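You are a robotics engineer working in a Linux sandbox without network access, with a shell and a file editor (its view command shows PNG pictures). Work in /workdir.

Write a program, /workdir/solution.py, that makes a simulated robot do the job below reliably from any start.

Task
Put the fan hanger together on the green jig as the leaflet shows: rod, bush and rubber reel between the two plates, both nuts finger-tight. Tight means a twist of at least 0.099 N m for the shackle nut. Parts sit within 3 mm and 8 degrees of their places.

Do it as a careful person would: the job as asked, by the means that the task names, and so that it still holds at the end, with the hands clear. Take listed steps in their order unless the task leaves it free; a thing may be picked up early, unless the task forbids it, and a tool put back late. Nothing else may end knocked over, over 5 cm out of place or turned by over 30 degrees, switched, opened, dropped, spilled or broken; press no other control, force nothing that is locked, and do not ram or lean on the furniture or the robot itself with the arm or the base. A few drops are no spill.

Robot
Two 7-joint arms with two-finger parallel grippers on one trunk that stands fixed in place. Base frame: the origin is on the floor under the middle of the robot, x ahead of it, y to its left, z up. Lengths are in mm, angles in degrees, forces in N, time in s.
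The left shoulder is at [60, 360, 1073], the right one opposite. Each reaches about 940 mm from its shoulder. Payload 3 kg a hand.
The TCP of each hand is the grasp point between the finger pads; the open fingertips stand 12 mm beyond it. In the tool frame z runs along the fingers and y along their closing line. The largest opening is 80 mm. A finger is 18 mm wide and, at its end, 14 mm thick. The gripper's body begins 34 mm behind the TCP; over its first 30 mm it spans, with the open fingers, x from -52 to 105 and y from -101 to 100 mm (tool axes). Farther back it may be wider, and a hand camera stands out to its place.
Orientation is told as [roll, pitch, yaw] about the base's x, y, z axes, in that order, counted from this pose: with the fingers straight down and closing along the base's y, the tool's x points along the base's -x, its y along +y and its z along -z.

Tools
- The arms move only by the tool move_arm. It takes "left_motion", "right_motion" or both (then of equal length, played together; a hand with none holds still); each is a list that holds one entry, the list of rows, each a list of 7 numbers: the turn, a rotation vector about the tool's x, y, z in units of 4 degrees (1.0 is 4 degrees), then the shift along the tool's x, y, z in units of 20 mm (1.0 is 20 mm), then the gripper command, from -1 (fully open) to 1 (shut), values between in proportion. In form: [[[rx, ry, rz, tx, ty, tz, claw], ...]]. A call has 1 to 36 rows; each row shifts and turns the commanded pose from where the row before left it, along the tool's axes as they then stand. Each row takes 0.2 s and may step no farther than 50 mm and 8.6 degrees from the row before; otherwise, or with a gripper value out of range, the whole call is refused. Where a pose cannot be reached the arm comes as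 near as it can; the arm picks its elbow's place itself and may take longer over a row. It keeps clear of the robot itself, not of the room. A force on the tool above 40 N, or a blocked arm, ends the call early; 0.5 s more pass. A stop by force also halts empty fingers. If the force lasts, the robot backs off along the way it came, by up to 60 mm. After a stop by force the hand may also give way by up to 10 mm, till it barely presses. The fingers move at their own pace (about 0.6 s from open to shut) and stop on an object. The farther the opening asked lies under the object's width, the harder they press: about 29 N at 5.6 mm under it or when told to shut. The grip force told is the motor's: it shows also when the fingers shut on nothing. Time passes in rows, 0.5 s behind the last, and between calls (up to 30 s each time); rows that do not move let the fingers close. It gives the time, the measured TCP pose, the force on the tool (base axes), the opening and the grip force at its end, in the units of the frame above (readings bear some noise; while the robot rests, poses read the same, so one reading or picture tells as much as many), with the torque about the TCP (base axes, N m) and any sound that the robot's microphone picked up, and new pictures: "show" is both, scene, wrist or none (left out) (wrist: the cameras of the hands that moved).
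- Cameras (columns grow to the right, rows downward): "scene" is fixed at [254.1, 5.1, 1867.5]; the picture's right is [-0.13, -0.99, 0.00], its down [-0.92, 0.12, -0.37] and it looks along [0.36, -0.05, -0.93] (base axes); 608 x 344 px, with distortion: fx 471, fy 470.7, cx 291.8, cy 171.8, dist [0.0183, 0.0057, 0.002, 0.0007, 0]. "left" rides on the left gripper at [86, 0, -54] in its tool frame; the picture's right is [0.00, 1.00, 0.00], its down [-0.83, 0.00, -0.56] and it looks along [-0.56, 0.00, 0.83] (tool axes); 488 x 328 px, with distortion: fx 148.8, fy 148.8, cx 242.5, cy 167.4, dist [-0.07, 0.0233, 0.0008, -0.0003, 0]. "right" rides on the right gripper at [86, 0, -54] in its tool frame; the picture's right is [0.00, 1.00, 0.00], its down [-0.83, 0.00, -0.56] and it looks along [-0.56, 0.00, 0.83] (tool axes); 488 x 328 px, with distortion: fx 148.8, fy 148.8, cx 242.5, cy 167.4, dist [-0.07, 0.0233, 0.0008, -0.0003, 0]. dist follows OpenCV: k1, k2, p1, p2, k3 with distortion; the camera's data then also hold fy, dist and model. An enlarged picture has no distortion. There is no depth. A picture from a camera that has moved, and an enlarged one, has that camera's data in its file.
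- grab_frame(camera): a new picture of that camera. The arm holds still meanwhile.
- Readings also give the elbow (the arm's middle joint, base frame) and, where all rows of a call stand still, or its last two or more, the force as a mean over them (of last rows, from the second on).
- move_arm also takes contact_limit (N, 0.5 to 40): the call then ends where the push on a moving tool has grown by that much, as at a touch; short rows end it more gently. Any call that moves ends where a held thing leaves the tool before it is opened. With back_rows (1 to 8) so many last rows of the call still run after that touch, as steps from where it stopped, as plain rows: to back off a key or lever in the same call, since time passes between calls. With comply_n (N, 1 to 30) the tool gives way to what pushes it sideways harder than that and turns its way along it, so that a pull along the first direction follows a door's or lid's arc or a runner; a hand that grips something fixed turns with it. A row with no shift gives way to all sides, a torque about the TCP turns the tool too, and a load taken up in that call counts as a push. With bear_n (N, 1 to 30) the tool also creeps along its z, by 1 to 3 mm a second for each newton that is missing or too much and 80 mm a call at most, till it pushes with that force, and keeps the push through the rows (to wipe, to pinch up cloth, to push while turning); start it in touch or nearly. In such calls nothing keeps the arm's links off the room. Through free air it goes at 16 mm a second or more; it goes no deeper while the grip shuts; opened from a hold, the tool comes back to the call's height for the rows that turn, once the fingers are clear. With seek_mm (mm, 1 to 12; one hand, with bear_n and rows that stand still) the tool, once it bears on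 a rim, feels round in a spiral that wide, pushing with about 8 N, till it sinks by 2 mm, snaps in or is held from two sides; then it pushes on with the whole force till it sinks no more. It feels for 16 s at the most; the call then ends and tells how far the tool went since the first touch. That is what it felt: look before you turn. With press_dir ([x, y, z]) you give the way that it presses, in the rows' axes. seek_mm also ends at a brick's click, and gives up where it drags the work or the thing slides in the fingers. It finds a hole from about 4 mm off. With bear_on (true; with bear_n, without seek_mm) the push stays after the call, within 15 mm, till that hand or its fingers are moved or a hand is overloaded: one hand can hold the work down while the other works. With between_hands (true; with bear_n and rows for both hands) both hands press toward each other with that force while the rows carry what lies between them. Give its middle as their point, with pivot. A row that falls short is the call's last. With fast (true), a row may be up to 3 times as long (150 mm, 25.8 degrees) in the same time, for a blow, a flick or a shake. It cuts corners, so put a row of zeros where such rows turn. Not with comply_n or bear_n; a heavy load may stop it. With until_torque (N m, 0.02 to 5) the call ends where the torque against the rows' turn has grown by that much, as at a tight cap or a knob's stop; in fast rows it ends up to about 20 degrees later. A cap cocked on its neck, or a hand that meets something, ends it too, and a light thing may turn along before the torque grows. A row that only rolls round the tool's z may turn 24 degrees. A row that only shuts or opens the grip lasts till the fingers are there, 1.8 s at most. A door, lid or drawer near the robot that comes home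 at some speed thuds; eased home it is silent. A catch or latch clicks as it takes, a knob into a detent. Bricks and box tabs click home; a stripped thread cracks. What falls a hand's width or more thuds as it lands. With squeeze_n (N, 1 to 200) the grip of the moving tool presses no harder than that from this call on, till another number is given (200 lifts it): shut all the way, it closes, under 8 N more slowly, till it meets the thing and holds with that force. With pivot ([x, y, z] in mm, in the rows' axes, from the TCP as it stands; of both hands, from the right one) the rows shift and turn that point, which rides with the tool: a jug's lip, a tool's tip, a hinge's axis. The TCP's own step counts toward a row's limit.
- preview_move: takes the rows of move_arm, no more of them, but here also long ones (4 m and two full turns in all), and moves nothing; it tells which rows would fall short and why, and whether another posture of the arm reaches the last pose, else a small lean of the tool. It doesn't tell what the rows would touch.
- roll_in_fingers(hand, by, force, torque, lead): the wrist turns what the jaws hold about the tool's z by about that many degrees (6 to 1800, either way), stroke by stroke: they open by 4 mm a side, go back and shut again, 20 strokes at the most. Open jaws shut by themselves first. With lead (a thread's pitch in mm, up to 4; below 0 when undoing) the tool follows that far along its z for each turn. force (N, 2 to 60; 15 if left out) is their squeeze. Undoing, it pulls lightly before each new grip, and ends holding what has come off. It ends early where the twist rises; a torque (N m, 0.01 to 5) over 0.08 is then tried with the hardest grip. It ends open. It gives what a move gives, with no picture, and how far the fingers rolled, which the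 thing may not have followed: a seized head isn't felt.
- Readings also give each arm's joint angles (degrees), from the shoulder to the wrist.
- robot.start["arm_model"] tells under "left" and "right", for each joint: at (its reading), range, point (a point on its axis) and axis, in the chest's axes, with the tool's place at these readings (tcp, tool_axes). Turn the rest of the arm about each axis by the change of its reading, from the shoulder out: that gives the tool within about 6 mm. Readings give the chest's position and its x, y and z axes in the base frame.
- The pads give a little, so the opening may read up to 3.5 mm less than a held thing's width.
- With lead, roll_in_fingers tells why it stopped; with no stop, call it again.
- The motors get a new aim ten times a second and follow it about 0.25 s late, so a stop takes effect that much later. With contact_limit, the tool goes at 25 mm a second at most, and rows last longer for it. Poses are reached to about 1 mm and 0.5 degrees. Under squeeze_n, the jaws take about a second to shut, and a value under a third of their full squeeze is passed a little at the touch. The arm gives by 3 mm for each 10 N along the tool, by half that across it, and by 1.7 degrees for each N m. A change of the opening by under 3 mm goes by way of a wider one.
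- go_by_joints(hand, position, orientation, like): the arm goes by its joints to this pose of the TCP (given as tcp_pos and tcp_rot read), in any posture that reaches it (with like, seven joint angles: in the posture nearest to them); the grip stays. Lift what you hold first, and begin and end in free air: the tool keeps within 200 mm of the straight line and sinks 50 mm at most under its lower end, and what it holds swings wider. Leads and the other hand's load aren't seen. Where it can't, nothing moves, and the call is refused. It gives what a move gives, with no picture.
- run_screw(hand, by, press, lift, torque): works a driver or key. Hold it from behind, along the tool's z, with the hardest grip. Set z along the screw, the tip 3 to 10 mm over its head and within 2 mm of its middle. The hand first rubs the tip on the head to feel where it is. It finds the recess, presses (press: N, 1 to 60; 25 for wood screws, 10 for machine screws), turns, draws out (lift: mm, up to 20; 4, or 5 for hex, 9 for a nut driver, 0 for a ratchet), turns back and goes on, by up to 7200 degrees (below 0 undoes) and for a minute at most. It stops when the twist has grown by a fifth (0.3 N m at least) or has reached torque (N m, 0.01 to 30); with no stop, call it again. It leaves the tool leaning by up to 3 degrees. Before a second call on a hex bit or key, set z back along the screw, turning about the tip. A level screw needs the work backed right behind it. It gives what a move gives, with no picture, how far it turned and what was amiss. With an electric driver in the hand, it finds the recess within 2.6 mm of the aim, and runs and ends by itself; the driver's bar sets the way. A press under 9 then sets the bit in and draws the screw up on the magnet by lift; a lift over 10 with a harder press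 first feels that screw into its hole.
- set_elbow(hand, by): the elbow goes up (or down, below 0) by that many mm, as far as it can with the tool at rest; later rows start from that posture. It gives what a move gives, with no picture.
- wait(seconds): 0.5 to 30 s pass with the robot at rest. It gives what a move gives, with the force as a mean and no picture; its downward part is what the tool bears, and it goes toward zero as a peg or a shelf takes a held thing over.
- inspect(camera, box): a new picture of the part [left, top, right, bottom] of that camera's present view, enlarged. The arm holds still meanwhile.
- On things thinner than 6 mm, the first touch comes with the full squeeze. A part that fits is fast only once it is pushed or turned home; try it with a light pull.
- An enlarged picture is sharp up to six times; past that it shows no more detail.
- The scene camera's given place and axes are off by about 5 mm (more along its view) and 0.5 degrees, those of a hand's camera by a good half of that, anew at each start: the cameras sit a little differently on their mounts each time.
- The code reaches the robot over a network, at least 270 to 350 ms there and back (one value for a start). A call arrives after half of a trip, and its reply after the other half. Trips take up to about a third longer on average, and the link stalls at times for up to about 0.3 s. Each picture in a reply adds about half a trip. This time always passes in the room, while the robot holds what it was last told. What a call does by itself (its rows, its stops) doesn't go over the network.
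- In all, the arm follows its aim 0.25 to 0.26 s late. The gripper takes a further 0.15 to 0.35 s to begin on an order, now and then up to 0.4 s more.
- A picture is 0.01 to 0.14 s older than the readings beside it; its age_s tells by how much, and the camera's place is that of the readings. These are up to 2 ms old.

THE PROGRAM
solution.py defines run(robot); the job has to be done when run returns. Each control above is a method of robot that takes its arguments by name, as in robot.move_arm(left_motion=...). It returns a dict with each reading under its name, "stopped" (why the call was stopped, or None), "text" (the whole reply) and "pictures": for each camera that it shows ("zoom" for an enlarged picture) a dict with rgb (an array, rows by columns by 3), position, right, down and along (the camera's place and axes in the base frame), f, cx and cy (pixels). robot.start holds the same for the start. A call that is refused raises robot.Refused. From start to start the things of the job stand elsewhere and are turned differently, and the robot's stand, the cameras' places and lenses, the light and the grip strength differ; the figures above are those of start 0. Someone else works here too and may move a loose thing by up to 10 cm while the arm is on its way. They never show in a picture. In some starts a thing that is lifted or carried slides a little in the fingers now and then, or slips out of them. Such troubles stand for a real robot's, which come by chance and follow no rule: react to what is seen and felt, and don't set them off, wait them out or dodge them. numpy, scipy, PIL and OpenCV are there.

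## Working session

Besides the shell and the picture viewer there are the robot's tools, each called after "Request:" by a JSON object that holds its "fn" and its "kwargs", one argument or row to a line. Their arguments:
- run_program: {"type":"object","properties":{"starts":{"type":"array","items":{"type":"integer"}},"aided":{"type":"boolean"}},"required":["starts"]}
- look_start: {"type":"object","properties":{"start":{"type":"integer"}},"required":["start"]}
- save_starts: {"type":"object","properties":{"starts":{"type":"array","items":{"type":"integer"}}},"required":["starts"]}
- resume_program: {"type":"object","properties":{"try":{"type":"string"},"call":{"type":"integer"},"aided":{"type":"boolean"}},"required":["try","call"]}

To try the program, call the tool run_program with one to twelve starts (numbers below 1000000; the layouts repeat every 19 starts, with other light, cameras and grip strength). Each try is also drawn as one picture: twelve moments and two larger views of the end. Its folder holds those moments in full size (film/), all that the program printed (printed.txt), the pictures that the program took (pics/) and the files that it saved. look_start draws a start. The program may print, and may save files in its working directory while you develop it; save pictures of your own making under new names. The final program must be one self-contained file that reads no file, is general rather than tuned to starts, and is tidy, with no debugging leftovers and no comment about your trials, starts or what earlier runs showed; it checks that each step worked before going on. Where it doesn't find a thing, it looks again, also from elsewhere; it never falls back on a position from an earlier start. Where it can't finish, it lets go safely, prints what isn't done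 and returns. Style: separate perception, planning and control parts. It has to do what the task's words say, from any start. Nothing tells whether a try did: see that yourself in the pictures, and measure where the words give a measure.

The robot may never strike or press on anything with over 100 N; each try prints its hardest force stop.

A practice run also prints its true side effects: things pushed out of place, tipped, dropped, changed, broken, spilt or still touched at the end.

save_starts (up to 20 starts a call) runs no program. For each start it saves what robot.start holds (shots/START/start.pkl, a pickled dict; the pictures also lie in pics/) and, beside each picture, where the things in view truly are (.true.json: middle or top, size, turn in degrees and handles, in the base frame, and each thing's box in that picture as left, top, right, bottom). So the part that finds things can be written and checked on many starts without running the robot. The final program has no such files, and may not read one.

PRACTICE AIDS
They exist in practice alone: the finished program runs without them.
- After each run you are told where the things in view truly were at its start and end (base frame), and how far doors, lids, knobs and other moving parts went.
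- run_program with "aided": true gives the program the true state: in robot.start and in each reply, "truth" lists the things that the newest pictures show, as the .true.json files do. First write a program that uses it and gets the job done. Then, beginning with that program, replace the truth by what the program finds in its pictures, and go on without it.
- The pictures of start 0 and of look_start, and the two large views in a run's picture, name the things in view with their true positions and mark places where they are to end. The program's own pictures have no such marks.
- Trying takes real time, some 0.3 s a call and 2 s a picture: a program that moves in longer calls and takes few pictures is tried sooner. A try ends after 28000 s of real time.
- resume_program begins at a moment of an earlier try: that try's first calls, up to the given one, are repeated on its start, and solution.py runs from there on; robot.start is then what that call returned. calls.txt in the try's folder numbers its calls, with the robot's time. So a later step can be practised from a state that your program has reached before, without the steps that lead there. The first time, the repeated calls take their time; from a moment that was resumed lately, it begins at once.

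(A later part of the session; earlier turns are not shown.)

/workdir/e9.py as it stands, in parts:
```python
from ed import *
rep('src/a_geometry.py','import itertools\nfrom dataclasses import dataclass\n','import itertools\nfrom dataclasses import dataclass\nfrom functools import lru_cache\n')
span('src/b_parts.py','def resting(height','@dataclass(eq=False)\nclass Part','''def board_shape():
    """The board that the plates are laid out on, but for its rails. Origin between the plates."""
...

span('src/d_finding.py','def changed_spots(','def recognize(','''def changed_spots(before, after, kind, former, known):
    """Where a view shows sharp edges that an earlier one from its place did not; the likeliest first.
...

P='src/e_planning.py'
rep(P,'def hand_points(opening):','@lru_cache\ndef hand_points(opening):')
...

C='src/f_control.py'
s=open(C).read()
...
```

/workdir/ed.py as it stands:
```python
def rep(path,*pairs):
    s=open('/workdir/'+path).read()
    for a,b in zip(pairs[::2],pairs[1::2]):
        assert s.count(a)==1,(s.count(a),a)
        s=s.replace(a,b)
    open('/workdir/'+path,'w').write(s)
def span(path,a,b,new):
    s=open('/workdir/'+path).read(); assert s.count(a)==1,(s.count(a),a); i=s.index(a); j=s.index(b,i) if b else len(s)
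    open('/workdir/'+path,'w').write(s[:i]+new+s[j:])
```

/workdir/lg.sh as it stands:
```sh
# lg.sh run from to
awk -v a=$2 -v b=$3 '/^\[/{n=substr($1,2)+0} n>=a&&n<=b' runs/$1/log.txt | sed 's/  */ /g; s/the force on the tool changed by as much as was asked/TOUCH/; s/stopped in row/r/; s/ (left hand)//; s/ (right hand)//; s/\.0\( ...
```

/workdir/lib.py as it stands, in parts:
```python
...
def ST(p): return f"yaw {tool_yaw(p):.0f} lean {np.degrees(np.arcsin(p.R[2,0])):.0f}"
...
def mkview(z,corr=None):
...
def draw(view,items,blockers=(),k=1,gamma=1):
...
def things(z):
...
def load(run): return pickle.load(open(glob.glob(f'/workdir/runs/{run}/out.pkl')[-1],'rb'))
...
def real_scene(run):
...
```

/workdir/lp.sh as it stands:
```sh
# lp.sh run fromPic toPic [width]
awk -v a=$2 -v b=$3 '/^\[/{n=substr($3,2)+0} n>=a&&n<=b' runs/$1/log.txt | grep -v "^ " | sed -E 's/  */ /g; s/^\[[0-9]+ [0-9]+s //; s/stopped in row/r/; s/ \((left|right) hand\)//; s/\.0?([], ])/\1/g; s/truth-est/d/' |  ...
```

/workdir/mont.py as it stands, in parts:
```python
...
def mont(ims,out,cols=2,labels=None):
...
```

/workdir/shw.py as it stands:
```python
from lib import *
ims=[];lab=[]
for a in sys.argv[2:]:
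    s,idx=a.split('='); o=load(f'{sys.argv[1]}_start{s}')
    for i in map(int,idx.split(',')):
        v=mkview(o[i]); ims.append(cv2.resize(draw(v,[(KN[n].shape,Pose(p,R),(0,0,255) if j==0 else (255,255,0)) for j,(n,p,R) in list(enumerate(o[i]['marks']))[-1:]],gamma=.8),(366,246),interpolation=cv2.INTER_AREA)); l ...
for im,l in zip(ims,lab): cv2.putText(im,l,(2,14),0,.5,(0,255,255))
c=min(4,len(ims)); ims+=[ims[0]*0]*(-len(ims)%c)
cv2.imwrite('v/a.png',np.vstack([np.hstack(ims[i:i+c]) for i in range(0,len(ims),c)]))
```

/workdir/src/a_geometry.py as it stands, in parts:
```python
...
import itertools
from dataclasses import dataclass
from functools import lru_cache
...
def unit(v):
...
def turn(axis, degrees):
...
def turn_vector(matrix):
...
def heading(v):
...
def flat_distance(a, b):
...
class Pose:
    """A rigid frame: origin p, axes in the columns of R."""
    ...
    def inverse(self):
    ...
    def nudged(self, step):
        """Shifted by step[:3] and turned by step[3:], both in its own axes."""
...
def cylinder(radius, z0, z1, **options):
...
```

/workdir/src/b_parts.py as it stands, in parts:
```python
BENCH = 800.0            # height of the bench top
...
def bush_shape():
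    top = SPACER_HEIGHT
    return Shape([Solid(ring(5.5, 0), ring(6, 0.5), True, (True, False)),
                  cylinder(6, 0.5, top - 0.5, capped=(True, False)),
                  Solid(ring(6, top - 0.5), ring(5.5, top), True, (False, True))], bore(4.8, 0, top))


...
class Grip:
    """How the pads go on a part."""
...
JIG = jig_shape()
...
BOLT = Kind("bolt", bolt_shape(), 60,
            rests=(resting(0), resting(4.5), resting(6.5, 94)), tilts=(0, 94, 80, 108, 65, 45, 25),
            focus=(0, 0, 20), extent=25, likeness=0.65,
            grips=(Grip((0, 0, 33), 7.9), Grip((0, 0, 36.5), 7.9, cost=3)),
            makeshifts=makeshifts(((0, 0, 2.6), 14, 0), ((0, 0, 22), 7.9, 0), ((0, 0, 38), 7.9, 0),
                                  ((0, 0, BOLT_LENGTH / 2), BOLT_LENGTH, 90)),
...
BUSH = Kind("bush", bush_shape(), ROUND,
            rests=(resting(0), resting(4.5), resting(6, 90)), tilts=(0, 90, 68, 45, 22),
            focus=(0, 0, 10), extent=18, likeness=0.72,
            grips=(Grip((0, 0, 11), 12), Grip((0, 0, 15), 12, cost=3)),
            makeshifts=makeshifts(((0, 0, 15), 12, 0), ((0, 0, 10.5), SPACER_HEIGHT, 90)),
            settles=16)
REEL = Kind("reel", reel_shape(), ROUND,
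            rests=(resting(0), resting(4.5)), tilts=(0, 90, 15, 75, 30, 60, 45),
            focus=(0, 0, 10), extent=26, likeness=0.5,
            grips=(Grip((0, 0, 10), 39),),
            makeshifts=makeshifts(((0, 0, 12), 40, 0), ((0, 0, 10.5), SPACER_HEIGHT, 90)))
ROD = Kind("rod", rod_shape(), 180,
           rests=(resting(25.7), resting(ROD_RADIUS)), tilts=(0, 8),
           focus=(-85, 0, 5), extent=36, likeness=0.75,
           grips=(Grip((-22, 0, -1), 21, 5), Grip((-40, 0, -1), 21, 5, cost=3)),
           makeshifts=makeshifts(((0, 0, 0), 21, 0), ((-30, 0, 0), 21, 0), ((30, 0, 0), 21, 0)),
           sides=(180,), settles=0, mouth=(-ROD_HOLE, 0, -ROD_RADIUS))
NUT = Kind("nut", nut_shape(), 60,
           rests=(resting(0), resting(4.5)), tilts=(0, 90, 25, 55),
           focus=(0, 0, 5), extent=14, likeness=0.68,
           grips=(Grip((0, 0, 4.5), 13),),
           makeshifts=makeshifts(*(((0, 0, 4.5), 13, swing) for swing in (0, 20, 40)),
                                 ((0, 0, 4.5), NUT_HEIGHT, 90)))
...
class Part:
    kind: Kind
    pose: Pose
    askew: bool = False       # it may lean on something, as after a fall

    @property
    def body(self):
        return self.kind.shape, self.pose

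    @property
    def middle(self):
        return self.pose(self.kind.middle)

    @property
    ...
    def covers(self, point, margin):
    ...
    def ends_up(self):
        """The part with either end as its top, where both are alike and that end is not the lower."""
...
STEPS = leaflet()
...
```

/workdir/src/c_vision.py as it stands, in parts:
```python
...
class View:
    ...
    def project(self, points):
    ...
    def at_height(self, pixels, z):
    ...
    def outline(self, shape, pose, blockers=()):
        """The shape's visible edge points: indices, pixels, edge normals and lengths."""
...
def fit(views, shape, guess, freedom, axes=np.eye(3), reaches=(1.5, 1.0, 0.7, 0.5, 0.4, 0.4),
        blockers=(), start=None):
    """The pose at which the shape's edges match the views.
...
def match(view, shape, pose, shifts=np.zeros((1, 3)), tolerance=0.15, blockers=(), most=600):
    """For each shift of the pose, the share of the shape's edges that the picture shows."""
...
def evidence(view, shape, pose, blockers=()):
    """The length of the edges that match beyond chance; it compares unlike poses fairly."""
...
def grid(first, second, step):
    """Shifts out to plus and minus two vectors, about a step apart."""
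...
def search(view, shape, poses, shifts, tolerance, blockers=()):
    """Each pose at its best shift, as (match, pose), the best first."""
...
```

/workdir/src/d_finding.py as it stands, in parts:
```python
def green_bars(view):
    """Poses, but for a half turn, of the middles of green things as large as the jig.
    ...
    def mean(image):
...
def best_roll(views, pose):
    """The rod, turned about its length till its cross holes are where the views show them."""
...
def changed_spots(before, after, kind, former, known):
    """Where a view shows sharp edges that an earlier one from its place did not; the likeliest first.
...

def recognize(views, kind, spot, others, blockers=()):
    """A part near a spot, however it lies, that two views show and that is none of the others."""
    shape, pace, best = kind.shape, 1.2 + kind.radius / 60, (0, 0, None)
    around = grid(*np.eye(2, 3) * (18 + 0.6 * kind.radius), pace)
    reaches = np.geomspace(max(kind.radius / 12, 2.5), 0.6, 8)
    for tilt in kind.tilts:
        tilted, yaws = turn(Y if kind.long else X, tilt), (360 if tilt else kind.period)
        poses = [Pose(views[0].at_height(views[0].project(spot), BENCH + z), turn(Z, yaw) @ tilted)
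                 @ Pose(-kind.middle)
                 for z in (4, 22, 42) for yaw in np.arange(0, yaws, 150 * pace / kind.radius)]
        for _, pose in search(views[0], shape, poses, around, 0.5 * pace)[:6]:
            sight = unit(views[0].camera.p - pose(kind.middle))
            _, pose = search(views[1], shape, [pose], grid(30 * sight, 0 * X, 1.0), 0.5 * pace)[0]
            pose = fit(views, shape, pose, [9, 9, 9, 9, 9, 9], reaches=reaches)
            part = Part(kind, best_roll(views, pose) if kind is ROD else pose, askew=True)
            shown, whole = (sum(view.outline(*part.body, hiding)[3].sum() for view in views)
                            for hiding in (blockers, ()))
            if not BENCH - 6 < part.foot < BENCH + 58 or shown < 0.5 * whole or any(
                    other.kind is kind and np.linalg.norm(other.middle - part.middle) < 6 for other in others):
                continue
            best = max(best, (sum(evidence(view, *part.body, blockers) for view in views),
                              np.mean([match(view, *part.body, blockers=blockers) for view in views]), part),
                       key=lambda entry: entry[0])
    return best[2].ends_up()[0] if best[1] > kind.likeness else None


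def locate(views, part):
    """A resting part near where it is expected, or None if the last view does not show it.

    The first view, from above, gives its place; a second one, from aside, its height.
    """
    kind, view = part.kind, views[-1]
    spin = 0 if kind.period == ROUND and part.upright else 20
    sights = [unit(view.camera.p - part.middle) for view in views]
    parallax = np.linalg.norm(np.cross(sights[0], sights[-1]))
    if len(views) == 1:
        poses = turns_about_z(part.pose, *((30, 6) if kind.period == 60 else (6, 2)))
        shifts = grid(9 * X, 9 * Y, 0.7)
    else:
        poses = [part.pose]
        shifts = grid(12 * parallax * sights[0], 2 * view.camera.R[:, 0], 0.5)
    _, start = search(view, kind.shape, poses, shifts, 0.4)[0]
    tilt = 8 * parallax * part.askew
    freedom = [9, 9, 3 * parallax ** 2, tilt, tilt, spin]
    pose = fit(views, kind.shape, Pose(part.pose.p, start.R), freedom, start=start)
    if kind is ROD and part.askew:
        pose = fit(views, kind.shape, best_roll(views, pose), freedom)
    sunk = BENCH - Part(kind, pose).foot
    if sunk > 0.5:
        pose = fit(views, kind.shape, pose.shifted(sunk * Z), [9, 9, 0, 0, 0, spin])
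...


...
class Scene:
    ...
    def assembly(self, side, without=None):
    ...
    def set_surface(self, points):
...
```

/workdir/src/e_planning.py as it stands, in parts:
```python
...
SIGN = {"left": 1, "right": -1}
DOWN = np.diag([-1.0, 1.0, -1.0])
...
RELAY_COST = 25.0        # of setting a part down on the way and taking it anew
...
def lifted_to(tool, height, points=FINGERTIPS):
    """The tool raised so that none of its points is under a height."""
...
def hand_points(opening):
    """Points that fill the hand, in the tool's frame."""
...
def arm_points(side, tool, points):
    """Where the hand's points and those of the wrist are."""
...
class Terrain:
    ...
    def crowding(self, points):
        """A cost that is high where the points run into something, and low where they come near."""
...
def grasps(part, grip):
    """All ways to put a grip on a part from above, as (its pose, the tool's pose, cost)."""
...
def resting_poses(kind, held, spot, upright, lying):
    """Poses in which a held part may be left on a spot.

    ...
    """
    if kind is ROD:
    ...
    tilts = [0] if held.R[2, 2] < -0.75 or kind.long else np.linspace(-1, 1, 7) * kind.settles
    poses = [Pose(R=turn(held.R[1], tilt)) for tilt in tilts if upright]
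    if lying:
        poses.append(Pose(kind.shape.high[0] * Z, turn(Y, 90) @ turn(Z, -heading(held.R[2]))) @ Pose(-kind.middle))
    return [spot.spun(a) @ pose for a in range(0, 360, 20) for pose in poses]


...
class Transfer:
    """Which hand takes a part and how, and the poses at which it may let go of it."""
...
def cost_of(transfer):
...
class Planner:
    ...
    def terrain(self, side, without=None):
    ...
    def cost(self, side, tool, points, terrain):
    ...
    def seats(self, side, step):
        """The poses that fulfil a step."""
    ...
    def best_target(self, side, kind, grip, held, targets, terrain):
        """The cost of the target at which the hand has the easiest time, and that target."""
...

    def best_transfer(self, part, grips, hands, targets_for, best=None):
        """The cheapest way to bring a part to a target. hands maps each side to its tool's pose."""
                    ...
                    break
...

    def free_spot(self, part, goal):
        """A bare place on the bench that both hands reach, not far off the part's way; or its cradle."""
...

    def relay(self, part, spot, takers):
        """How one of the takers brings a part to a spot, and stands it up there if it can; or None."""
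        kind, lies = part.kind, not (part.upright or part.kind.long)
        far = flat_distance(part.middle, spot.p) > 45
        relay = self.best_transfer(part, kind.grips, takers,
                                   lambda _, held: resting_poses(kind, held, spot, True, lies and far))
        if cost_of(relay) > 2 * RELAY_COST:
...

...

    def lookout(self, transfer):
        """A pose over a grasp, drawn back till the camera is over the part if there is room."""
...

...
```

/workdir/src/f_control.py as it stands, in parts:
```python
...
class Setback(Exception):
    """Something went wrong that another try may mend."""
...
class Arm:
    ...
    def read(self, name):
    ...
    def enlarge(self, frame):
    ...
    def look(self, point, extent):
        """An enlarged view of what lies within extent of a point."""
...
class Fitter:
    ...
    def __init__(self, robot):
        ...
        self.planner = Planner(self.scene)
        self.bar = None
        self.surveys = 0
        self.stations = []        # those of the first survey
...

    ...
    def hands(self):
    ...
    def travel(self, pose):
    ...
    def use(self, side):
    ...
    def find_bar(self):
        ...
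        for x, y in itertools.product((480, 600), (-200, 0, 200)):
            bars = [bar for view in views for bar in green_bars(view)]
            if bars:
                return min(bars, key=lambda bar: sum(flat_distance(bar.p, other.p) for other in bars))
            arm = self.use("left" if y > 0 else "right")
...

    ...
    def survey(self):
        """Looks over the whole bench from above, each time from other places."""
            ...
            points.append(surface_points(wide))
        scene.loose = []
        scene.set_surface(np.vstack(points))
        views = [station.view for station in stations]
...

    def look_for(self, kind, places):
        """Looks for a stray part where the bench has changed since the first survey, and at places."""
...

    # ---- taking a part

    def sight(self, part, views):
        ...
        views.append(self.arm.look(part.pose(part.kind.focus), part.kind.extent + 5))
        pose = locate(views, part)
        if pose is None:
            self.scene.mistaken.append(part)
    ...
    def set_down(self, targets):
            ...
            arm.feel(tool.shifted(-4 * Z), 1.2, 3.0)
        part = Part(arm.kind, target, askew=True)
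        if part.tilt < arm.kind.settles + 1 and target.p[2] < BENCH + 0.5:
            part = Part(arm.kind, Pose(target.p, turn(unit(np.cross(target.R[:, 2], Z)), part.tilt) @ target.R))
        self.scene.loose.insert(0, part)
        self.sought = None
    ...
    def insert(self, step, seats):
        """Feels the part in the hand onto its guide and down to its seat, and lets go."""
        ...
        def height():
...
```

```bash
cd /workdir && cat > t31.py <<'E'
from lib import *
sc,ov=real_scene('020_start112'); sc.loose=[]; sc.fitted={s:Pose(s.place) for s in STEPS[:7]}
pl=Planner(sc); hands={h:Pose([390,480*SIGN[h],1100],DOWN) for h in SIGN}
for kind,z in ((NUT,6.5),(BUSH,6),(REEL,20),(BOLT,5)):
  part=Part(kind,Pose([484,168,800+z],turn(Z,30)@turn(X,90))@Pose(-kind.middle),True); sc.loose=[part]
  spot=pl.free_spot(part,sc.jig['left'].p); T=pl.terrain('left',part); res=[]
  for g in kind.grips:
    for pose,tool,c in grasps(part,g):
        held=tool.inverse()@pose; pts=hand_points(g.opening); c1=pl.cost('left',tool,pts,T)
        if c1>200: continue
        c2,t=pl.best_target('left',kind,g,held,resting_poses(kind,held,spot,True,False),T); t2=t@held.inverse(); l=lifted_to(t2,Part(kind,t).foot+1)
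        res.append((c+c1+c2,f'{kind.name} own {c:.0f} pick {c1:.0f} {ST(tool)} put {c2:.0f} {ST(t2)} tilt {Part(kind,t).tilt:.0f} foot {Part(kind,t).foot:.1f} lift {l.p[2]-t2.p[2]:.1f} crowd {T.crowding(arm_points("left",l,pts)):.0f}'))
  for r in sorted(res)[:2]: print(f'{r[0]:.0f}',r[1])
E
python3 t31.py
```

```text
99 nut own 57 pick 14 yaw -60 lean 45 put 29 yaw -50 lean -15 tilt 30 foot 796.8 lift 0.0 crowd 0
116 nut own 0 pick 14 yaw -60 lean 45 put 102 yaw -50 lean -25 tilt 20 foot 797.8 lift 3.4 crowd 65
38 bush own 3 pick 7 yaw -60 lean -23 put 28 yaw -90 lean 51 tilt 16 foot 798.5 lift 0.0 crowd 0
79 bush own 43 pick 7 yaw -60 lean -23 put 28 yaw -90 lean 51 tilt 16 foot 798.5 lift 0.0 crowd 0
44 reel own 6 pick 14 yaw -60 lean 45 put 24 yaw -90 lean -25 tilt 20 foot 793.7 lift 0.0 crowd 0
45 reel own 3 pick 14 yaw -60 lean 45 put 29 yaw -90 lean -15 tilt 30 foot 790.8 lift 0.0 crowd 0
36 bolt own 3 pick 16 yaw -60 lean 45 put 18 yaw -50 lean -37 tilt 8 foot 799.1 lift 0.0 crowd 0
54 bolt own 0 pick 15 yaw -60 lean 45 put 39 yaw -50 lean -37 tilt 8 foot 799.1 lift 0.0 crowd 21
```

```bash
cd /workdir && python3 - <<'E'
from ed import *
rep('src/b_parts.py','grips=(Grip((0, 0, 4.5), 13),),','grips=(Grip((0, 0, 4.5), 13), Grip((0, 0, 7.5), 13, cost=3)),',
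'''as after a fall
''','''as after a fall
    parked: bool = False      # it has been put on a free spot
''')
rep('src/e_planning.py','''    poses = [Pose(R=turn(held.R[1], tilt)) for tilt in tilts if upright]
    if lying:
        poses.append(Pose(kind.shape.high[0] * Z, turn(Y, 90) @ turn(Z, -heading(held.R[2]))) @ Pose(-kind.middle))
''','''    poses = [Pose(R=turn(held.R[1], tilt)) for tilt in tilts if upright]
    if lying:
        poses.append(Pose(R=turn(Y, 90) @ turn(Z, -heading(held.R[2]))) @ Pose(-kind.middle))
    poses = [lifted_to(pose, 0, kind.shape.corners) for pose in poses]
''','''        far = flat_distance(part.middle, spot.p) > 45
''','','lies and far','lies and not part.parked')
rep('src/f_control.py','''        part = Part(arm.kind, target, askew=True)
        if part.tilt < arm.kind.settles + 1 and target.p[2] < BENCH + 0.5:
            part = Part(arm.kind, Pose(target.p, turn(unit(np.cross(target.R[:, 2], Z)), part.tilt) @ target.R))
''','''        part = Part(arm.kind, target, askew=True, parked=True)
        if part.tilt < arm.kind.settles + 1 and part.foot < BENCH + 0.5:
            righted = turn(unit(np.cross(target.R[:, 2], Z)), part.tilt) @ target.R
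            part.pose = lifted_to(Pose(target.p * [1, 1, 0], righted), BENCH, arm.kind.shape.corners)
            part.askew = False
''','''        self.bar = None
        self.surveys''','''        self.bar = None           # the green thing that is taken for the jig
        self.false_bars = []
        self.surveys''',
'''            bars = [bar for view in views for bar in green_bars(view)]
''','''            bars = [bar for view in views for bar in green_bars(view)
                    if sum(flat_distance(bar.p, other.p) < 20 for other in self.false_bars) < 2]
''','''                    self.bar = None
''','''                    self.false_bars.append(self.bar)
                    self.bar = None
''')
E
python3 t31.py; for r in 111 119 121; do echo; echo $r; grep "DROP\|changes\|recognize\|locate.*NONE\| plan .*\(NONE\|relay\)\|SETBACK" runs/020_start$r/log.txt | sed -E 's/ +/ /g; s/^\[[0-9]+ [0-9]+s //; s/\.0?([], ])/\1/g; s/NONE \[.*/NONE/' | awk '/no b/{c++} c<1' | tail -22 | cut -c1-130 | grep -v "810\] NONE"; done
```

```text
40 nut own 3 pick 7 yaw -60 lean -23 put 30 yaw -90 lean 47 tilt 20 foot 800.0 lift 1.9 crowd 0
40 nut own 3 pick 14 yaw -60 lean 45 put 24 yaw -50 lean -25 tilt 20 foot 800.0 lift 0.6 crowd 0
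38 bush own 3 pick 7 yaw -60 lean -23 put 28 yaw -90 lean 51 tilt 16 foot 800.0 lift 0.0 crowd 0
57 bush own 22 pick 14 yaw -60 lean 45 put 22 yaw -50 lean -29 tilt 16 foot 800.0 lift 0.0 crowd 0
37 reel own 0 pick 7 yaw -60 lean -23 put 30 yaw -90 lean 47 tilt 20 foot 800.0 lift 0.0 crowd 0
37 reel own 0 pick 6 yaw -60 lean -20 put 31 yaw -90 lean 50 tilt 20 foot 800.0 lift 0.0 crowd 0
32 bolt own 0 pick 15 yaw -60 lean 45 put 18 yaw -50 lean -37 tilt 8 foot 800.0 lift 0.0 crowd 0
36 bolt own 3 pick 16 yaw -60 lean 45 put 18 yaw -50 lean -37 tilt 8 foot 800.0 lift 0.0 crowd 0

111
p69] DROP plate 9 9
p69] SETBACK the plate is not in the fingers
p70] changes [729 77] [692 243] [895 287]
p74] recognize 26s plate [729 77 810] [741.67 73.66 816.61][1.3 -7.7 89.4] tilt 8 [0.91, 0.81] truth-est [-0.7 -0.5 0.9] yaw -91 t
p78] SETBACK the outer bolt is not seen in its place
p79] changes [721 77] [695 247] [781 104]
p87] recognize 15s bolt [739 99 825] NONE
p88] changes [721 78] [693 247] [909 191]
p91] changes [722 78] [695 247] [508 -81]
p94] changes [722 76] [697 247] [779 105]
p95] changes [721 73] [696 248] [782 106]
p96] changes [721 80] [781 114] [901 173]
p99] changes [721 81] [779 111]
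p100] changes [720 79] [780 107]
p101] changes
p102] changes

119
p27] DROP bolt 4 10
p27] SETBACK the bolt is not in the fingers
p28] changes [833 50]
p32] recognize 16s bolt [833 50 810] [826.66 67.46 808.6 ][96.8 1.5 29.8] tilt 97 [0.73, 0.74] truth-est [0.5 -0.3 -1 ] yaw 29 til
p32] plan 2.0s bolt left relay [621.85 152 807.51] cost 153 [839.8 44.4 818.1] yaw -60 lean -20 ((0, 0, 22), 0, 6)
p33] locate bolt NONE
p33] SETBACK the bolt is not where it was seen
p34] changes [908 39]
p38] recognize 15s bolt [908 39 810] [903.24 55.69 806.72][94.1 2.8 29.3] tilt 94 [0.81, 0.8] truth-est [0 0.6 -0.1] yaw 29 tilt 9
p38] plan 0.6s bolt NONE
p45] plan 0.7s bolt NONE

121
p89] changes [677 74] [640 -41] [685 -41]
p90] changes [677 72] [644 -43] [684 -42]
p91] changes [678 72] [682 -38] [638 -36]
p92] changes [673 71] [731 -16] [814 -53]
p97] changes [676 72] [519 -208] [700 -219]
p102] changes [679 73] [514 -215] [585 -95]
p105] changes [768 -193] [761 -97] [809 -82]
p112] changes [498 -119] [598 -194] [600 -76]
p119] changes [799 -191] [766 -95] [804 -84]
```

```bash
cd /workdir && grep "recognize\|DROP bush" runs/020_start121/log.txt | sed -n '/DROP bush/,$p' | head -4 | sed -E 's/ +/ /g' | cut -c1-160;  grep "recognize.*bolt" runs/020_start111/log.txt | sed -n '2,3p' | cut -c1-70; python3 - <<'E'
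from lib import *
ims=[];lab=[]
for r,k in (('121','bush'),('111','bolt')):
    o=load('020_start'+r); i=next(i for i,z in enumerate(o) if z.get('rec',[0,0])[1]==k and i>60)
    for j in (o[i]['rec'][0],i): ims.append(draw(mkview(o[j]),[],gamma=.8)); lab.append(f'{r}:{j}')
mont(ims,'v/a.png',2,lab)
E
```

```text
[215 534s p77] DROP bush 11 13
[229 559s p84] recognize 5s bush [674. 73. 810.] NONE [([680.0, 76.0, 818.0], -84.0, 90)]
[230 559s p85] recognize 5s bush [640. -38. 810.] NONE [([680.0, 76.0, 818.0], -84.0, 90)]
[231 559s p86] recognize 5s bush [685. -38. 810.] NONE [([680.0, 76.0, 818.0], -84.0, 90)]
[220 461s p84]   recognize 16s bolt [721. 77. 810.] NONE [([727.0, 87.
[221 461s p85]   recognize 14s bolt [695. 247. 810.] NONE [([727.0, 87
```

View /workdir/v/a.png

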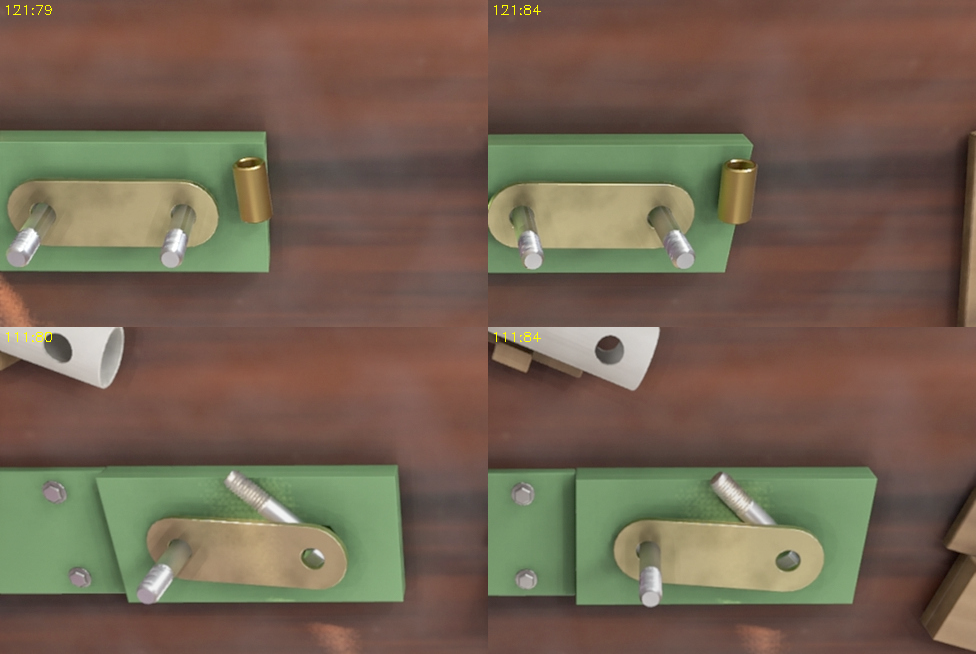

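```bash
cd /workdir && cat > t32.py <<'E'
from lib import *
# scores of best hypotheses, true or false, over all recorded recognitions
import dataclasses
kind=KN[sys.argv[1]]; object.__setattr__(kind,'likeness',0.3); T=[];F=[];M=[]
for run in sorted(glob.glob('runs/019_*')+glob.glob('runs/02*_*')):
    run=os.path.basename(run)
    if f'recognize' not in (log:=open(f'runs/{run}/log.txt').read()) or f's {kind.name} [' not in log: continue
    o=load(run); n=0
    for i,z in enumerate(o):
        if z.get('rec',[0,0])[1]!=kind.name or n>=int(sys.argv[2]): continue
        n+=1; J=Pose(*z['state'][z['hand']]); A=[Part(next(s for s in STEPS if s.name==m).kind,J@Pose(*p)) for m,p in z['fitted'].items()]
        B=[(JIG,J)]+[a.body for a in A]; vs=[mkview(o[z['rec'][0]]),mkview(z)]
        r=recognize(vs,kind,z['rec'][2],A,B); tr=[x for x in things(z) if x['name'].endswith(kind.name) and not any(np.linalg.norm(a.middle-x['centre'])<4 for a in A)]
        s=max(np.mean([match(v,*e.body,blockers=B) for v in vs]) for e in r.ends_up()) if r else 0
        ok=r and any(np.linalg.norm(x['centre']-r.middle)<4.5 for x in tr)
        (T if ok else F).append(f"{s:.2f}{'' if not r or r.upright else 'L'}")
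        if not ok and any(flat_distance(x['centre'],z['rec'][2])<20 for x in tr): M.append((run,i,round(float(s),2)))
print(kind.name,'true',*sorted(T),'false',*sorted(F)[::-1][:8],'missed',M)
E
export OMP_NUM_THREADS=1 OPENBLAS_NUM_THREADS=1; python3 t32.py bush 8 > p1.txt & python3 t32.py nut 5 > p2.txt; wait; cat p1.txt p2.txt; grep "DROP\|recognize.*tilt\|locate\| plan \|SETBACK" runs/020_start114/log.txt | grep bush | sed -E 's/ +/ /g; s/^\[[0-9]+ //; s/\.0?([], ])/\1/g' | sed -n '5,22p' | cut -c1-150
```

```text
bush true 0.67L 0.82 0.83 0.83 0.83 0.83 0.83L 0.84 0.85L false 0.65L 0.63L 0.57L 0.56L 0.56L 0.56L 0.56L 0.54L missed [('020_start114', 80, 0.65)]
nut true 0.71L 0.72 0.76 0.80L 0.81 0.86 0.86 0.86 0.86 0.88 0.89 0.89 false 0.46L 0.44L 0.40L 0.39L 0.37L 0.36 0.35L 0.34L missed []
550s p72] DROP bush 14 14
558s p72] SETBACK the bush is not in the fingers
618s p88] recognize 5s bush [762 201 810] [746.09 192.87 815.91][-1.1 2.4 0.8] tilt 3 [0.8, 0.83] truth-est [0.5 0.9 -0.4] yaw -66 tilt 0
618s p88] plan 7.2s bush left direct cost 32 [746.7 193.2 834.9] yaw 1 lean 0 
642s p89] locate bush [746.71 192.82 815.91][ 1.1 -2.4 -173.2] moved [0.62 -0.05 -0 ] [0.7] truth-est [-0.1 0.9 -0.4] yaw -66 tilt 0
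642s p89] plan 5.9s bush left direct cost 28 [747.3 193.2 834.9] yaw -38 lean 0 
654s p90] locate bush NONE [746.71 192.82 815.91][2.5 -0.9 141.8] [([747, 194, 826], -66, 0)]
654s p90] SETBACK the bush is not where it was seen
665s p97] recognize 6s bush [747 193 825] [747.81 193.41 813.45][-1.2 2 0.7] tilt 2 [0.79, 0.87] truth-est [-1.2 0.4 2.1] yaw -66 tilt 0
665s p97] plan 8.3s bush left direct cost 31 [748.3 193.7 832.4] yaw 16 lean 0 
695s p98] locate bush [747.22 192.91 813.45][ 0.6 -2.2 -160.3] moved [-0.59 -0.51 -0 ] [0.71] truth-est [-0.6 0.9 2.1] yaw -66 tilt 0
695s p98] plan 8.4s bush left direct cost 30 [747.7 193.3 832.4] yaw -70 lean 0 
710s p99] locate bush NONE [747.22 192.91 813.45][2.2 0.6 109.8] [([747, 194, 826], -66, 0)]
710s p99] SETBACK the bush is not where it was seen
760s p113] recognize 4s bush [763 202 810] [746.83 193.84 814.84][-0.7 2.2 4.9] tilt 2 [0.86, 0.82] truth-est [-0.2 -0 0.7] yaw -66 tilt 0
760s p113] plan 5.1s bush left direct cost 33 [747.4 194.1 833.8] yaw 5 lean 0 
781s p114] locate bush [746.89 192.65 814.84][ 0.7 -2.2 -171.1] moved [0.06 -1.2 -0 ] [0.64] truth-est [-0.3 1.2 0.7] yaw -66 tilt 0
781s p114] plan 5.4s bush left direct cost 29 [747.4 192.9 833.8] yaw -6 lean 0 
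```

```bash
cd /workdir && python3 - <<'E'
from lib import *
o=load('020_start114'); ims=[]
for i in (89,90):
    v=mkview(o[i]); n,p,R=o[i]['marks'][-1]; ims.append(draw(v,[(BUSH.shape,Pose(p,R))],gamma=.8))
o=load('020_start121'); z=o[84]; vs=[mkview(o[z['rec'][0]]),mkview(z)]; object.__setattr__(BUSH,'likeness',0.3)
r=recognize(vs,BUSH,z['rec'][2],[])
for v in vs:
    c=np.int32(v.project(r.middle))*4; ims.append(draw(v,[r.body],k=4,gamma=.8)[c[1]-164:c[1]+164,c[0]-244:c[0]+244])
mont(ims,'v/a.png',2,list('abcd'))
E
```

```text
(no output)
```

View /workdir/v/a.png

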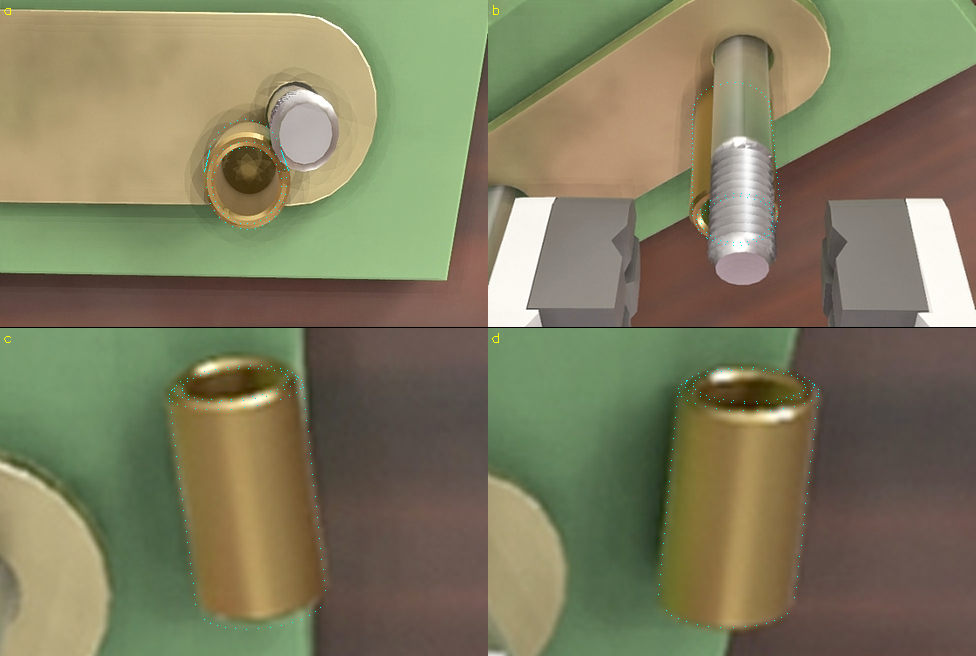

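```bash
cd /workdir && cat > e10.py <<'E'
from ed import *
D='src/d_finding.py'; P='src/e_planning.py'; C='src/f_control.py'
span(D,'def recognize(','def locate(views','''def fallen_poses(views, kind, spot):
    """Poses near a spot, at all the tilts of a kind, in which its shape suits two views best."""
    shape, pace = kind.shape, 1.2 + kind.radius / 60
    around = grid(*np.eye(2, 3) * (18 + 0.6 * kind.radius), pace)
    for tilt in kind.tilts:
        tilted, yaws = turn(Y if kind.long else X, tilt), (360 if tilt else kind.period)
        poses = [Pose(views[0].at_height(views[0].project(spot), BENCH + z), turn(Z, yaw) @ tilted)
                 @ Pose(-kind.middle)
                 for z in (4, 22, 42) for yaw in np.arange(0, yaws, 150 * pace / kind.radius)]
        for _, pose in search(views[0], shape, poses, around, 0.5 * pace)[:6]:
            sight = unit(views[0].camera.p - pose(kind.middle))
            _, pose = search(views[1], shape, [pose], grid(30 * sight, 0 * X, 1.0), 0.5 * pace)[0]
            pose = fit(views, shape, pose, [9] * 6, reaches=np.geomspace(max(kind.radius / 12, 2.5), 0.6, 8))
            yield best_roll(views, pose) if kind is ROD else pose


def recognize(views, kind, spot, others, blockers, lenience=0.0):
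    """A part near a spot, however it lies, that two views show and that is none of the others."""
    def possible(part):
        shown, whole = (sum(view.outline(*part.body, hiding)[3].sum() for view in views)
                        for hiding in (blockers, ()))
        return BENCH - 6 < part.foot < BENCH + 58 and shown > 0.5 * whole and not any(
            other.kind is kind and np.linalg.norm(other.middle - part.middle) < 6 for other in others)

    def likeliest(poses, count):
        parts = filter(possible, (Part(kind, pose, askew=True) for pose in poses))
        return sorted(parts, key=lambda part: -sum(evidence(view, *part.body, blockers) for view in views))[:count]

    rough = [part.pose for part in likeliest(fallen_poses(views, kind, spot), 4)]
    nudges = [[0, 0, z, 0, 0, spin * (kind.period == 60)] for z in (-1.2, 0, 1.2) for spin in (-20, 0, 20)]
    polished = [fit(views, kind.shape, pose.nudged(nudge), [9] * 6, reaches=[0.9] * 5, blockers=blockers)
                for pose in rough for nudge in np.unique(nudges, axis=0)]
    for part in likeliest(rough + polished, 1):
        if np.mean([match(view, *part.body, blockers=blockers) for view in views]) > kind.likeness - lenience:
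            return part.ends_up()[0]
    return None


''')
rep(D,'''    The first view, from above, gives its place; a second one, from aside, its height.
    """
    kind, view = part.kind, views[-1]
''','''    The first view, from above, gives its place; a second one, from aside, its height.
    A view in which it is mostly hidden tells nothing new.
    """
    kind, view = part.kind, views[-1]
    if view.outline(*part.body, blockers)[3].sum() < 0.5 * view.outline(*part.body)[3].sum():
        return part.pose
    view.blockers += blockers
''','def locate(views, part):','def locate(views, part, blockers):')
rep('src/b_parts.py','cylinder(6, 0.5, top - 0.5, capped=(True, False)),','cylinder(6, 0.5, top - 0.5, capped=(True, False)),')
rep(C,'''        pose = locate(views, part)
''','''        others = self.scene.assembly(self.arm.side) + self.scene.loose
        pose = locate(views, part, [other.body for other in others if other is not part])
''')
span(C,'    def look_for(','    # ---- taking a part','''    def look_for(self, kind, places, lenience=0.0):
        """Looks for a stray part where the bench has changed since the first survey, and at places."""
        scene, side, examined = self.scene, self.arm.side, []
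        stations = sorted(self.stations, key=lambda station: 60 * (station.side != side)
                          + flat_distance(station.view.camera.p + 100 * X, places[0]))
        for station in sorted(stations, key=lambda station: station.side != stations[0].side):
            arm = self.use(station.side)
            arm.asked_opening = 80.0
            self.travel(station.tool)
            others, spots = scene.loose + scene.assembly(arm.side), []
            for spot in changed_spots(station.view, arm.enlarge(self.FRAME), kind, scene.laid_out, others) + places:
                if sum(flat_distance(spot, other) < 14 for other in examined + 2 * spots) < 2:
                    spots.append(spot)
            if not spots:
                continue
            examined += spots
            extent = 1.4 * kind.radius + 25
            views = [arm.look(spot, extent) for spot in spots]
            self.travel(next(other.tool for other in stations if other.side == arm.side
                             and flat_distance(other.tool.p, station.tool.p) > 100))
            blockers = [(JIG, scene.jig[arm.side]), *(other.body for other in others)]
            for spot, view in zip(spots, views):
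                part = recognize([view, arm.look(spot, extent)], kind, spot, others, blockers, lenience)
                if part:
                    scene.loose.insert(0, part)
                    return

    def plan(self, step):
        """The transfer of a part that has fallen on a step's place, or else of one that would do for it."""
        def wanted():
            return ([part for part in scene.loose if part.askew and part.covers(place, 11)]
                    + [part for part in scene.loose if part.kind is step.kind])

        scene = self.scene
        place = scene.jig[self.arm.side](np.add(step.place, step.kind.mouth))
        if not wanted():
            self.survey()
        if not wanted():
            self.look_for(step.kind, [place], min(0.03 * self.surveys, 0.15) * step.kind.likeness)
        for part in wanted():
            transfer = self.planner.transfer(part, step, self.hands, SIGN)
            if transfer:
                return transfer
        scene.loose = [part for part in scene.loose if part.kind is not step.kind]
        raise Setback(f"no {step.kind.name} is to be seen within reach")

''')
rep(C,'''        scene.loose = []
        scene.set_surface(np''','''        scene.loose = [part for part in scene.loose if part.askew]
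        scene.set_surface(np''')
span(P,'    def best_transfer(','    def free_spot(','''    def best_transfer(self, part, grips, hands, targets_for, limit=np.inf):
        """The cheapest way, under a limit, to bring a part to a target. hands maps sides to their tools."""
        best, options = None, [(grip, *grasp) for grip in grips for grasp in grasps(part, grip)]
        for side, now in hands.items():
            terrain = self.terrain(side, without=part)
            ways = [(cost + self.cost(side, tool, hand_points(grip.opening), terrain)
                     + 0.01 * (np.linalg.norm(tool.p - now.p) + np.linalg.norm(turn_vector(tool.R.T @ now.R))),
                     grip, pose, tool) for grip, pose, tool, cost in options if cost < limit]
            for cost, grip, pose, tool in sorted(ways, key=lambda way: way[0])[:450]:
                if cost >= limit:
                    break
                held = tool.inverse() @ pose
                targets = targets_for(side, held)
                cost += self.best_target(side, part.kind, grip, held, targets, terrain)[0]
                if cost < limit:
                    best, limit = Transfer(cost, side, part, grip, tool, held, targets), cost
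        return best

''')
span(P,'    def relay(','    def lookout(','''    def relay(self, part, spot, takers, limit):
        """How one of the takers brings a part to a spot, and stands it up there if it can; or None."""
        def on_spot(upright, lying):
            return lambda _, held: resting_poses(kind, held, spot, upright, lying)

        kind, lies = part.kind, not (part.upright or part.kind.long)
        relay = self.best_transfer(part, kind.grips, takers, on_spot(True, lies and not part.parked), limit)
        limit = min(limit, cost_of(relay))
        if limit > 2 * RELAY_COST and not (relay and part.parked):
            relay = self.best_transfer(part, kind.makeshifts, takers, on_spot(not lies, lies), limit) or relay
        return relay and replace(relay, direct=False)

    def transfer(self, part, step, hands, takers):
        """How one of the takers brings a part to a step's place, or else to a free spot; or None."""
        def to_seat(part, hands):
            return self.best_transfer(part, part.kind.grips, hands, lambda side, _: self.seats(side, step))

        takers = {side: hands[side] for side in takers}
        direct = to_seat(part, takers) if part.kind is step.kind and part.upright else None
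        limit = cost_of(direct) - RELAY_COST
        if limit < 0:
            return direct
        spot = self.free_spot(part, self.scene.jig["left"](step.place))
        if direct:
            limit -= cost_of(to_seat(Part(part.kind, spot), hands))
        return self.relay(part, spot, takers, limit) or direct

''')
rep('src/a_geometry.py','from dataclasses import dataclass','from dataclasses import dataclass, replace')
E
python3 e10.py; sh mk.sh; export OMP_NUM_THREADS=1 OPENBLAS_NUM_THREADS=1; python3 t32.py bush 8 > p1.txt & python3 t32.py nut 5 > p2.txt; wait; cat p1.txt p2.txt; n=$(grep -n "does not go" runs/020_start111/log.txt | head -1 | sed -E 's/.* p([0-9]+)\].*/\1/'); sh lp.sh 020_start111 $((n-17)) $((n-9)) | grep -v "feel.*\] $" | head -30
```

```text
bush true 0.67L 0.79 0.82 0.83 0.83L 0.84 0.84 0.84 0.85L false 0.65L 0.63L 0.57L 0.57L 0.56L 0.56L 0.56L 0.54L missed [('020_start114', 80, 0.65)]
nut true 0.71L 0.72 0.77 0.80L 0.81 0.86 0.86 0.86 0.86 0.88 0.89 0.89 false 0.45L 0.44L 0.44L 0.40L 0.39L 0.37L 0.37L 0.34L missed []
p42] fitted outer bolt [-51.69 -0.11 7.22][ 0.1 0 -178.8] d [0.21 0.29 0.06] [0.76] d [-0.3 0.2 0.6] yaw 90 tilt 0
p42] STEP inner bolt
p42] plan 1.0s bolt left direct cost 4 [755.1 188.1 852.6] yaw -8 lean 0 
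p43] locate bolt [754.82 187.86 815.6 ][0.1 -0 157 ] moved [-0.23 -0.18 -0 ] [0.82] d [0.2 0.1 0.3] yaw -83 tilt 0
p43] plan 0.8s bolt left direct cost 2 [754.9 187.9 852.6] yaw -8 lean 0 
p44] locate bolt [754.83 187.88 815.49][0 0.1 157 ] moved [0 0.02 -0.11] [0.75] d [0.2 0.1 0.4] yaw -83 tilt 0
p44] grip 0 7 38.8 jump [-0.1 0 -0.1] F [-0.2 0.9 0.6]
p44] hover [739.3 47.7 903 ] yaw -75 lean -0 o 6.4
p45] held bolt d [-4.6 -0.15 -11.79] [-0.54 7.95 1.26] [0.62] d [-0.1 -0.9 -4.1] yaw -150 tilt 1
p46] jig [740.4 48.02 800 ][0 -0 -89.9]
p46] feel [739.7 50 864.8] yaw -76 lean -8 err [0.3 -0.3 13.4] F [0.1 -0.2 1.8] TOUCH
p47] held bolt d [-2.32 -0.3 -12.54] [-0.8 4.01 0.74] [0.54] d [0.8 -2.5 -3.6] yaw -151 tilt 8
p47] feel [740.7 47 865 ] yaw -76 lean -4 err [0.3 -0.2 13.2] F [-0.3 0 0.5] TOUCH
p48] held bolt d [-3.45 -0.58 -11.98] [-0.82 5.27 1.14] [0.53] d [0.3 -2 -4.2] yaw -151 tilt 4
p48] feel [740.6 47.4 865.1] yaw -76 lean -5 err [0.4 -1.6 13.8] F [-0.7 0 1.1] TOUCH
p49] held bolt d [-3.47 -0.42 -12.29] [-0.86 4.75 1.27] [0.53] d [0.3 -2.4 -4 ] yaw -151 tilt 5
p49] feel [741.8 48.2 865.3] yaw -76 lean -5 err [1 0.3 13.7] F [-0.6 0.7 1.3] TOUCH
p50] held bolt d [-2.36 -1 -12.61] [-1.24 4.08 1.43] [0.54] d [0.4 -2.3 -2.9] yaw -151 tilt 5
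p50] feel [740 47.8 865 ] yaw -76 lean -4 err [0.1 -0.5 13 ] F [0.5 0.1 1.3] TOUCH
```

```bash
cd /workdir && python3 - <<'E'
import glob,re
for f in sorted(glob.glob('runs/0[12][089]_*/log.txt')+glob.glob('runs/017_*/log.txt')):
    prev=''
    for l in open(f):
        if ' held ' in l and 'hover' in prev:
            m=re.search(r'held (\w+) d \[(.*?)\] \[(.*?)\]',l)
            if not m or max(abs(float(x)) for x in m[2].split())>1.6: print(f[5:17],re.sub(' +',' ',l.strip())[:150])
        prev=l
E
sh lg.sh 020_start111 100 112 | cut -c1-150 | grep -A7 "grip 0" | head; python3 shw.py 020 111=44,45,47
```

```text
017_start4/l [75 190s p34] held NONE truth-est [0.9 0. -0.2] yaw -30.0 tilt 0
017_start4/l [78 195s p35] held NONE truth-est [0.8 -0.5 -0.1] yaw -25.0 tilt 1
017_start4/l [94 226s p38] held NONE truth-est [1.1 -0.9 0.2] yaw -31.0 tilt 0
017_start4/l [97 231s p39] held NONE truth-est [1. -0.6 0.1] yaw -25.0 tilt 1
017_start4/l [113 262s p42] held NONE truth-est [1.1 0.3 0.3] yaw -29.0 tilt 1
017_start4/l [116 267s p43] held NONE truth-est [0.7 -0.6 0. ] yaw -25.0 tilt 1
017_start4/l [132 298s p46] held NONE truth-est [1.4 -0.1 -0.2] yaw -30.0 tilt 0
017_start4/l [135 303s p47] held NONE truth-est [1.2 -0.1 -0. ] yaw -26.0 tilt 0
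018_start10/ [152 330s p58] held rod d [-0.35 -0.02 4.35] [0.08 2.26 -0.26] [0.8] truth-est [0.2 0.9 -0.5] yaw 90.0 tilt 1
018_start8/l [170 378s p63] held rod d [-0.31 -0.48 3.12] [-0.09 1.89 -0.09] [0.85] truth-est [0.9 0.7 -0.9] yaw 90.0 tilt 3
019_start101 [111 324s p53] held bolt d [-0.03 0.01 10.51] [0.06 -0.19 0.16] [0.73] truth-est [ 0.2 0.1 -10.9] yaw 53.0 tilt 9
019_start103 [184 461s p76] held bolt d [1.01 0.77 4.93] [0.27 -1.57 1.91] [0.85] truth-est [-1.2 0.7 -5.2] yaw -116.0 tilt 5
019_start103 [257 575s p94] held NONE truth-est [1.9 -0.5 17.1] yaw -121.0 tilt 1
019_start103 [330 680s p112] held bolt d [5.65 0.1 8.68] [ 0.67 -10.08 2.34] [0.71] truth-est [0.5 0.1 3. ] yaw -121.0 tilt 1
019_start103 [403 787s p130] held bolt d [4.64 0.31 11.03] [0.58 -6.02 -0.48] [0.8] truth-est [0.5 0.7 2.4] yaw -123.0 tilt 3
019_start106 [108 278s p42] held bolt d [-1.14 -0.02 -6.01] [0.06 -2.06 -0.79] [0.91] truth-est [-2. 0.7 5.5] yaw 9.0 tilt 9
019_start107 [266 663s p98] held rod d [-0.41 0.45 4.67] [-0.69 2.51 -0.04] [0.96] truth-est [-0.8 -0.7 -0.1] yaw -90.0 tilt 3
019_start108 [119 280s p52] held plate d [-0.03 -0.56 -2.23] [-2.48 0.57 -0.87] [0.68] truth-est [0. 0.2 0.9] yaw -90.0 tilt 10
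020_start110 [96 247s p42] held bolt d [-2.13 0.16 0.1 ] [-0.76 -4.53 -0.06] [0.75] truth-est [-0.3 -0.5 0.1] yaw 82.0 tilt 86
020_start110 [331 844s p116] held rod d [-0.02 -1.97 -0.45] [-0.78 -0.19 0.52] [0.98] truth-est [-0.1 0.4 1.1] yaw -79.0 tilt 6
020_start111 [99 249s p45] held bolt d [-4.6 -0.15 -11.79] [-0.54 7.95 1.26] [0.62] truth-est [-0.1 -0.9 -4.1] yaw -150.0 tilt 1
020_start111 [156 324s p60] held bolt d [ 2.31 0.98 -12.22] [0.78 -3.6 -1.75] [0.69] truth-est [0.6 -1. -3.1] yaw -140.0 tilt 5
020_start114 [160 443s p58] held bolt d [0.11 0.03 4.42] [0.07 -0.35 1.13] [0.8] truth-est [-0.3 -0.2 -5.7] yaw -152.0 tilt 10
020_start114 [376 1024s p147] held rod d [0.04 -0.19 -1.92] [-0.67 -0.69 -0.19] [0.98] truth-est [-0.9 0.6 -1.8] yaw -83.0 tilt 6
020_start117 [91 256s p38] held bolt d [0.07 -0.1 5.39] [0.35 -0.42 0.27] [0.75] truth-est [0.1 -0.4 -5. ] yaw -41.0 tilt 4
020_start121 [144 390s p57] held bolt d [2.47 0.11 2.07] [-0.32 -4.61 0.14] [0.86] truth-est [0.5 -0.5 -2.3] yaw -139.0 tilt 8
```

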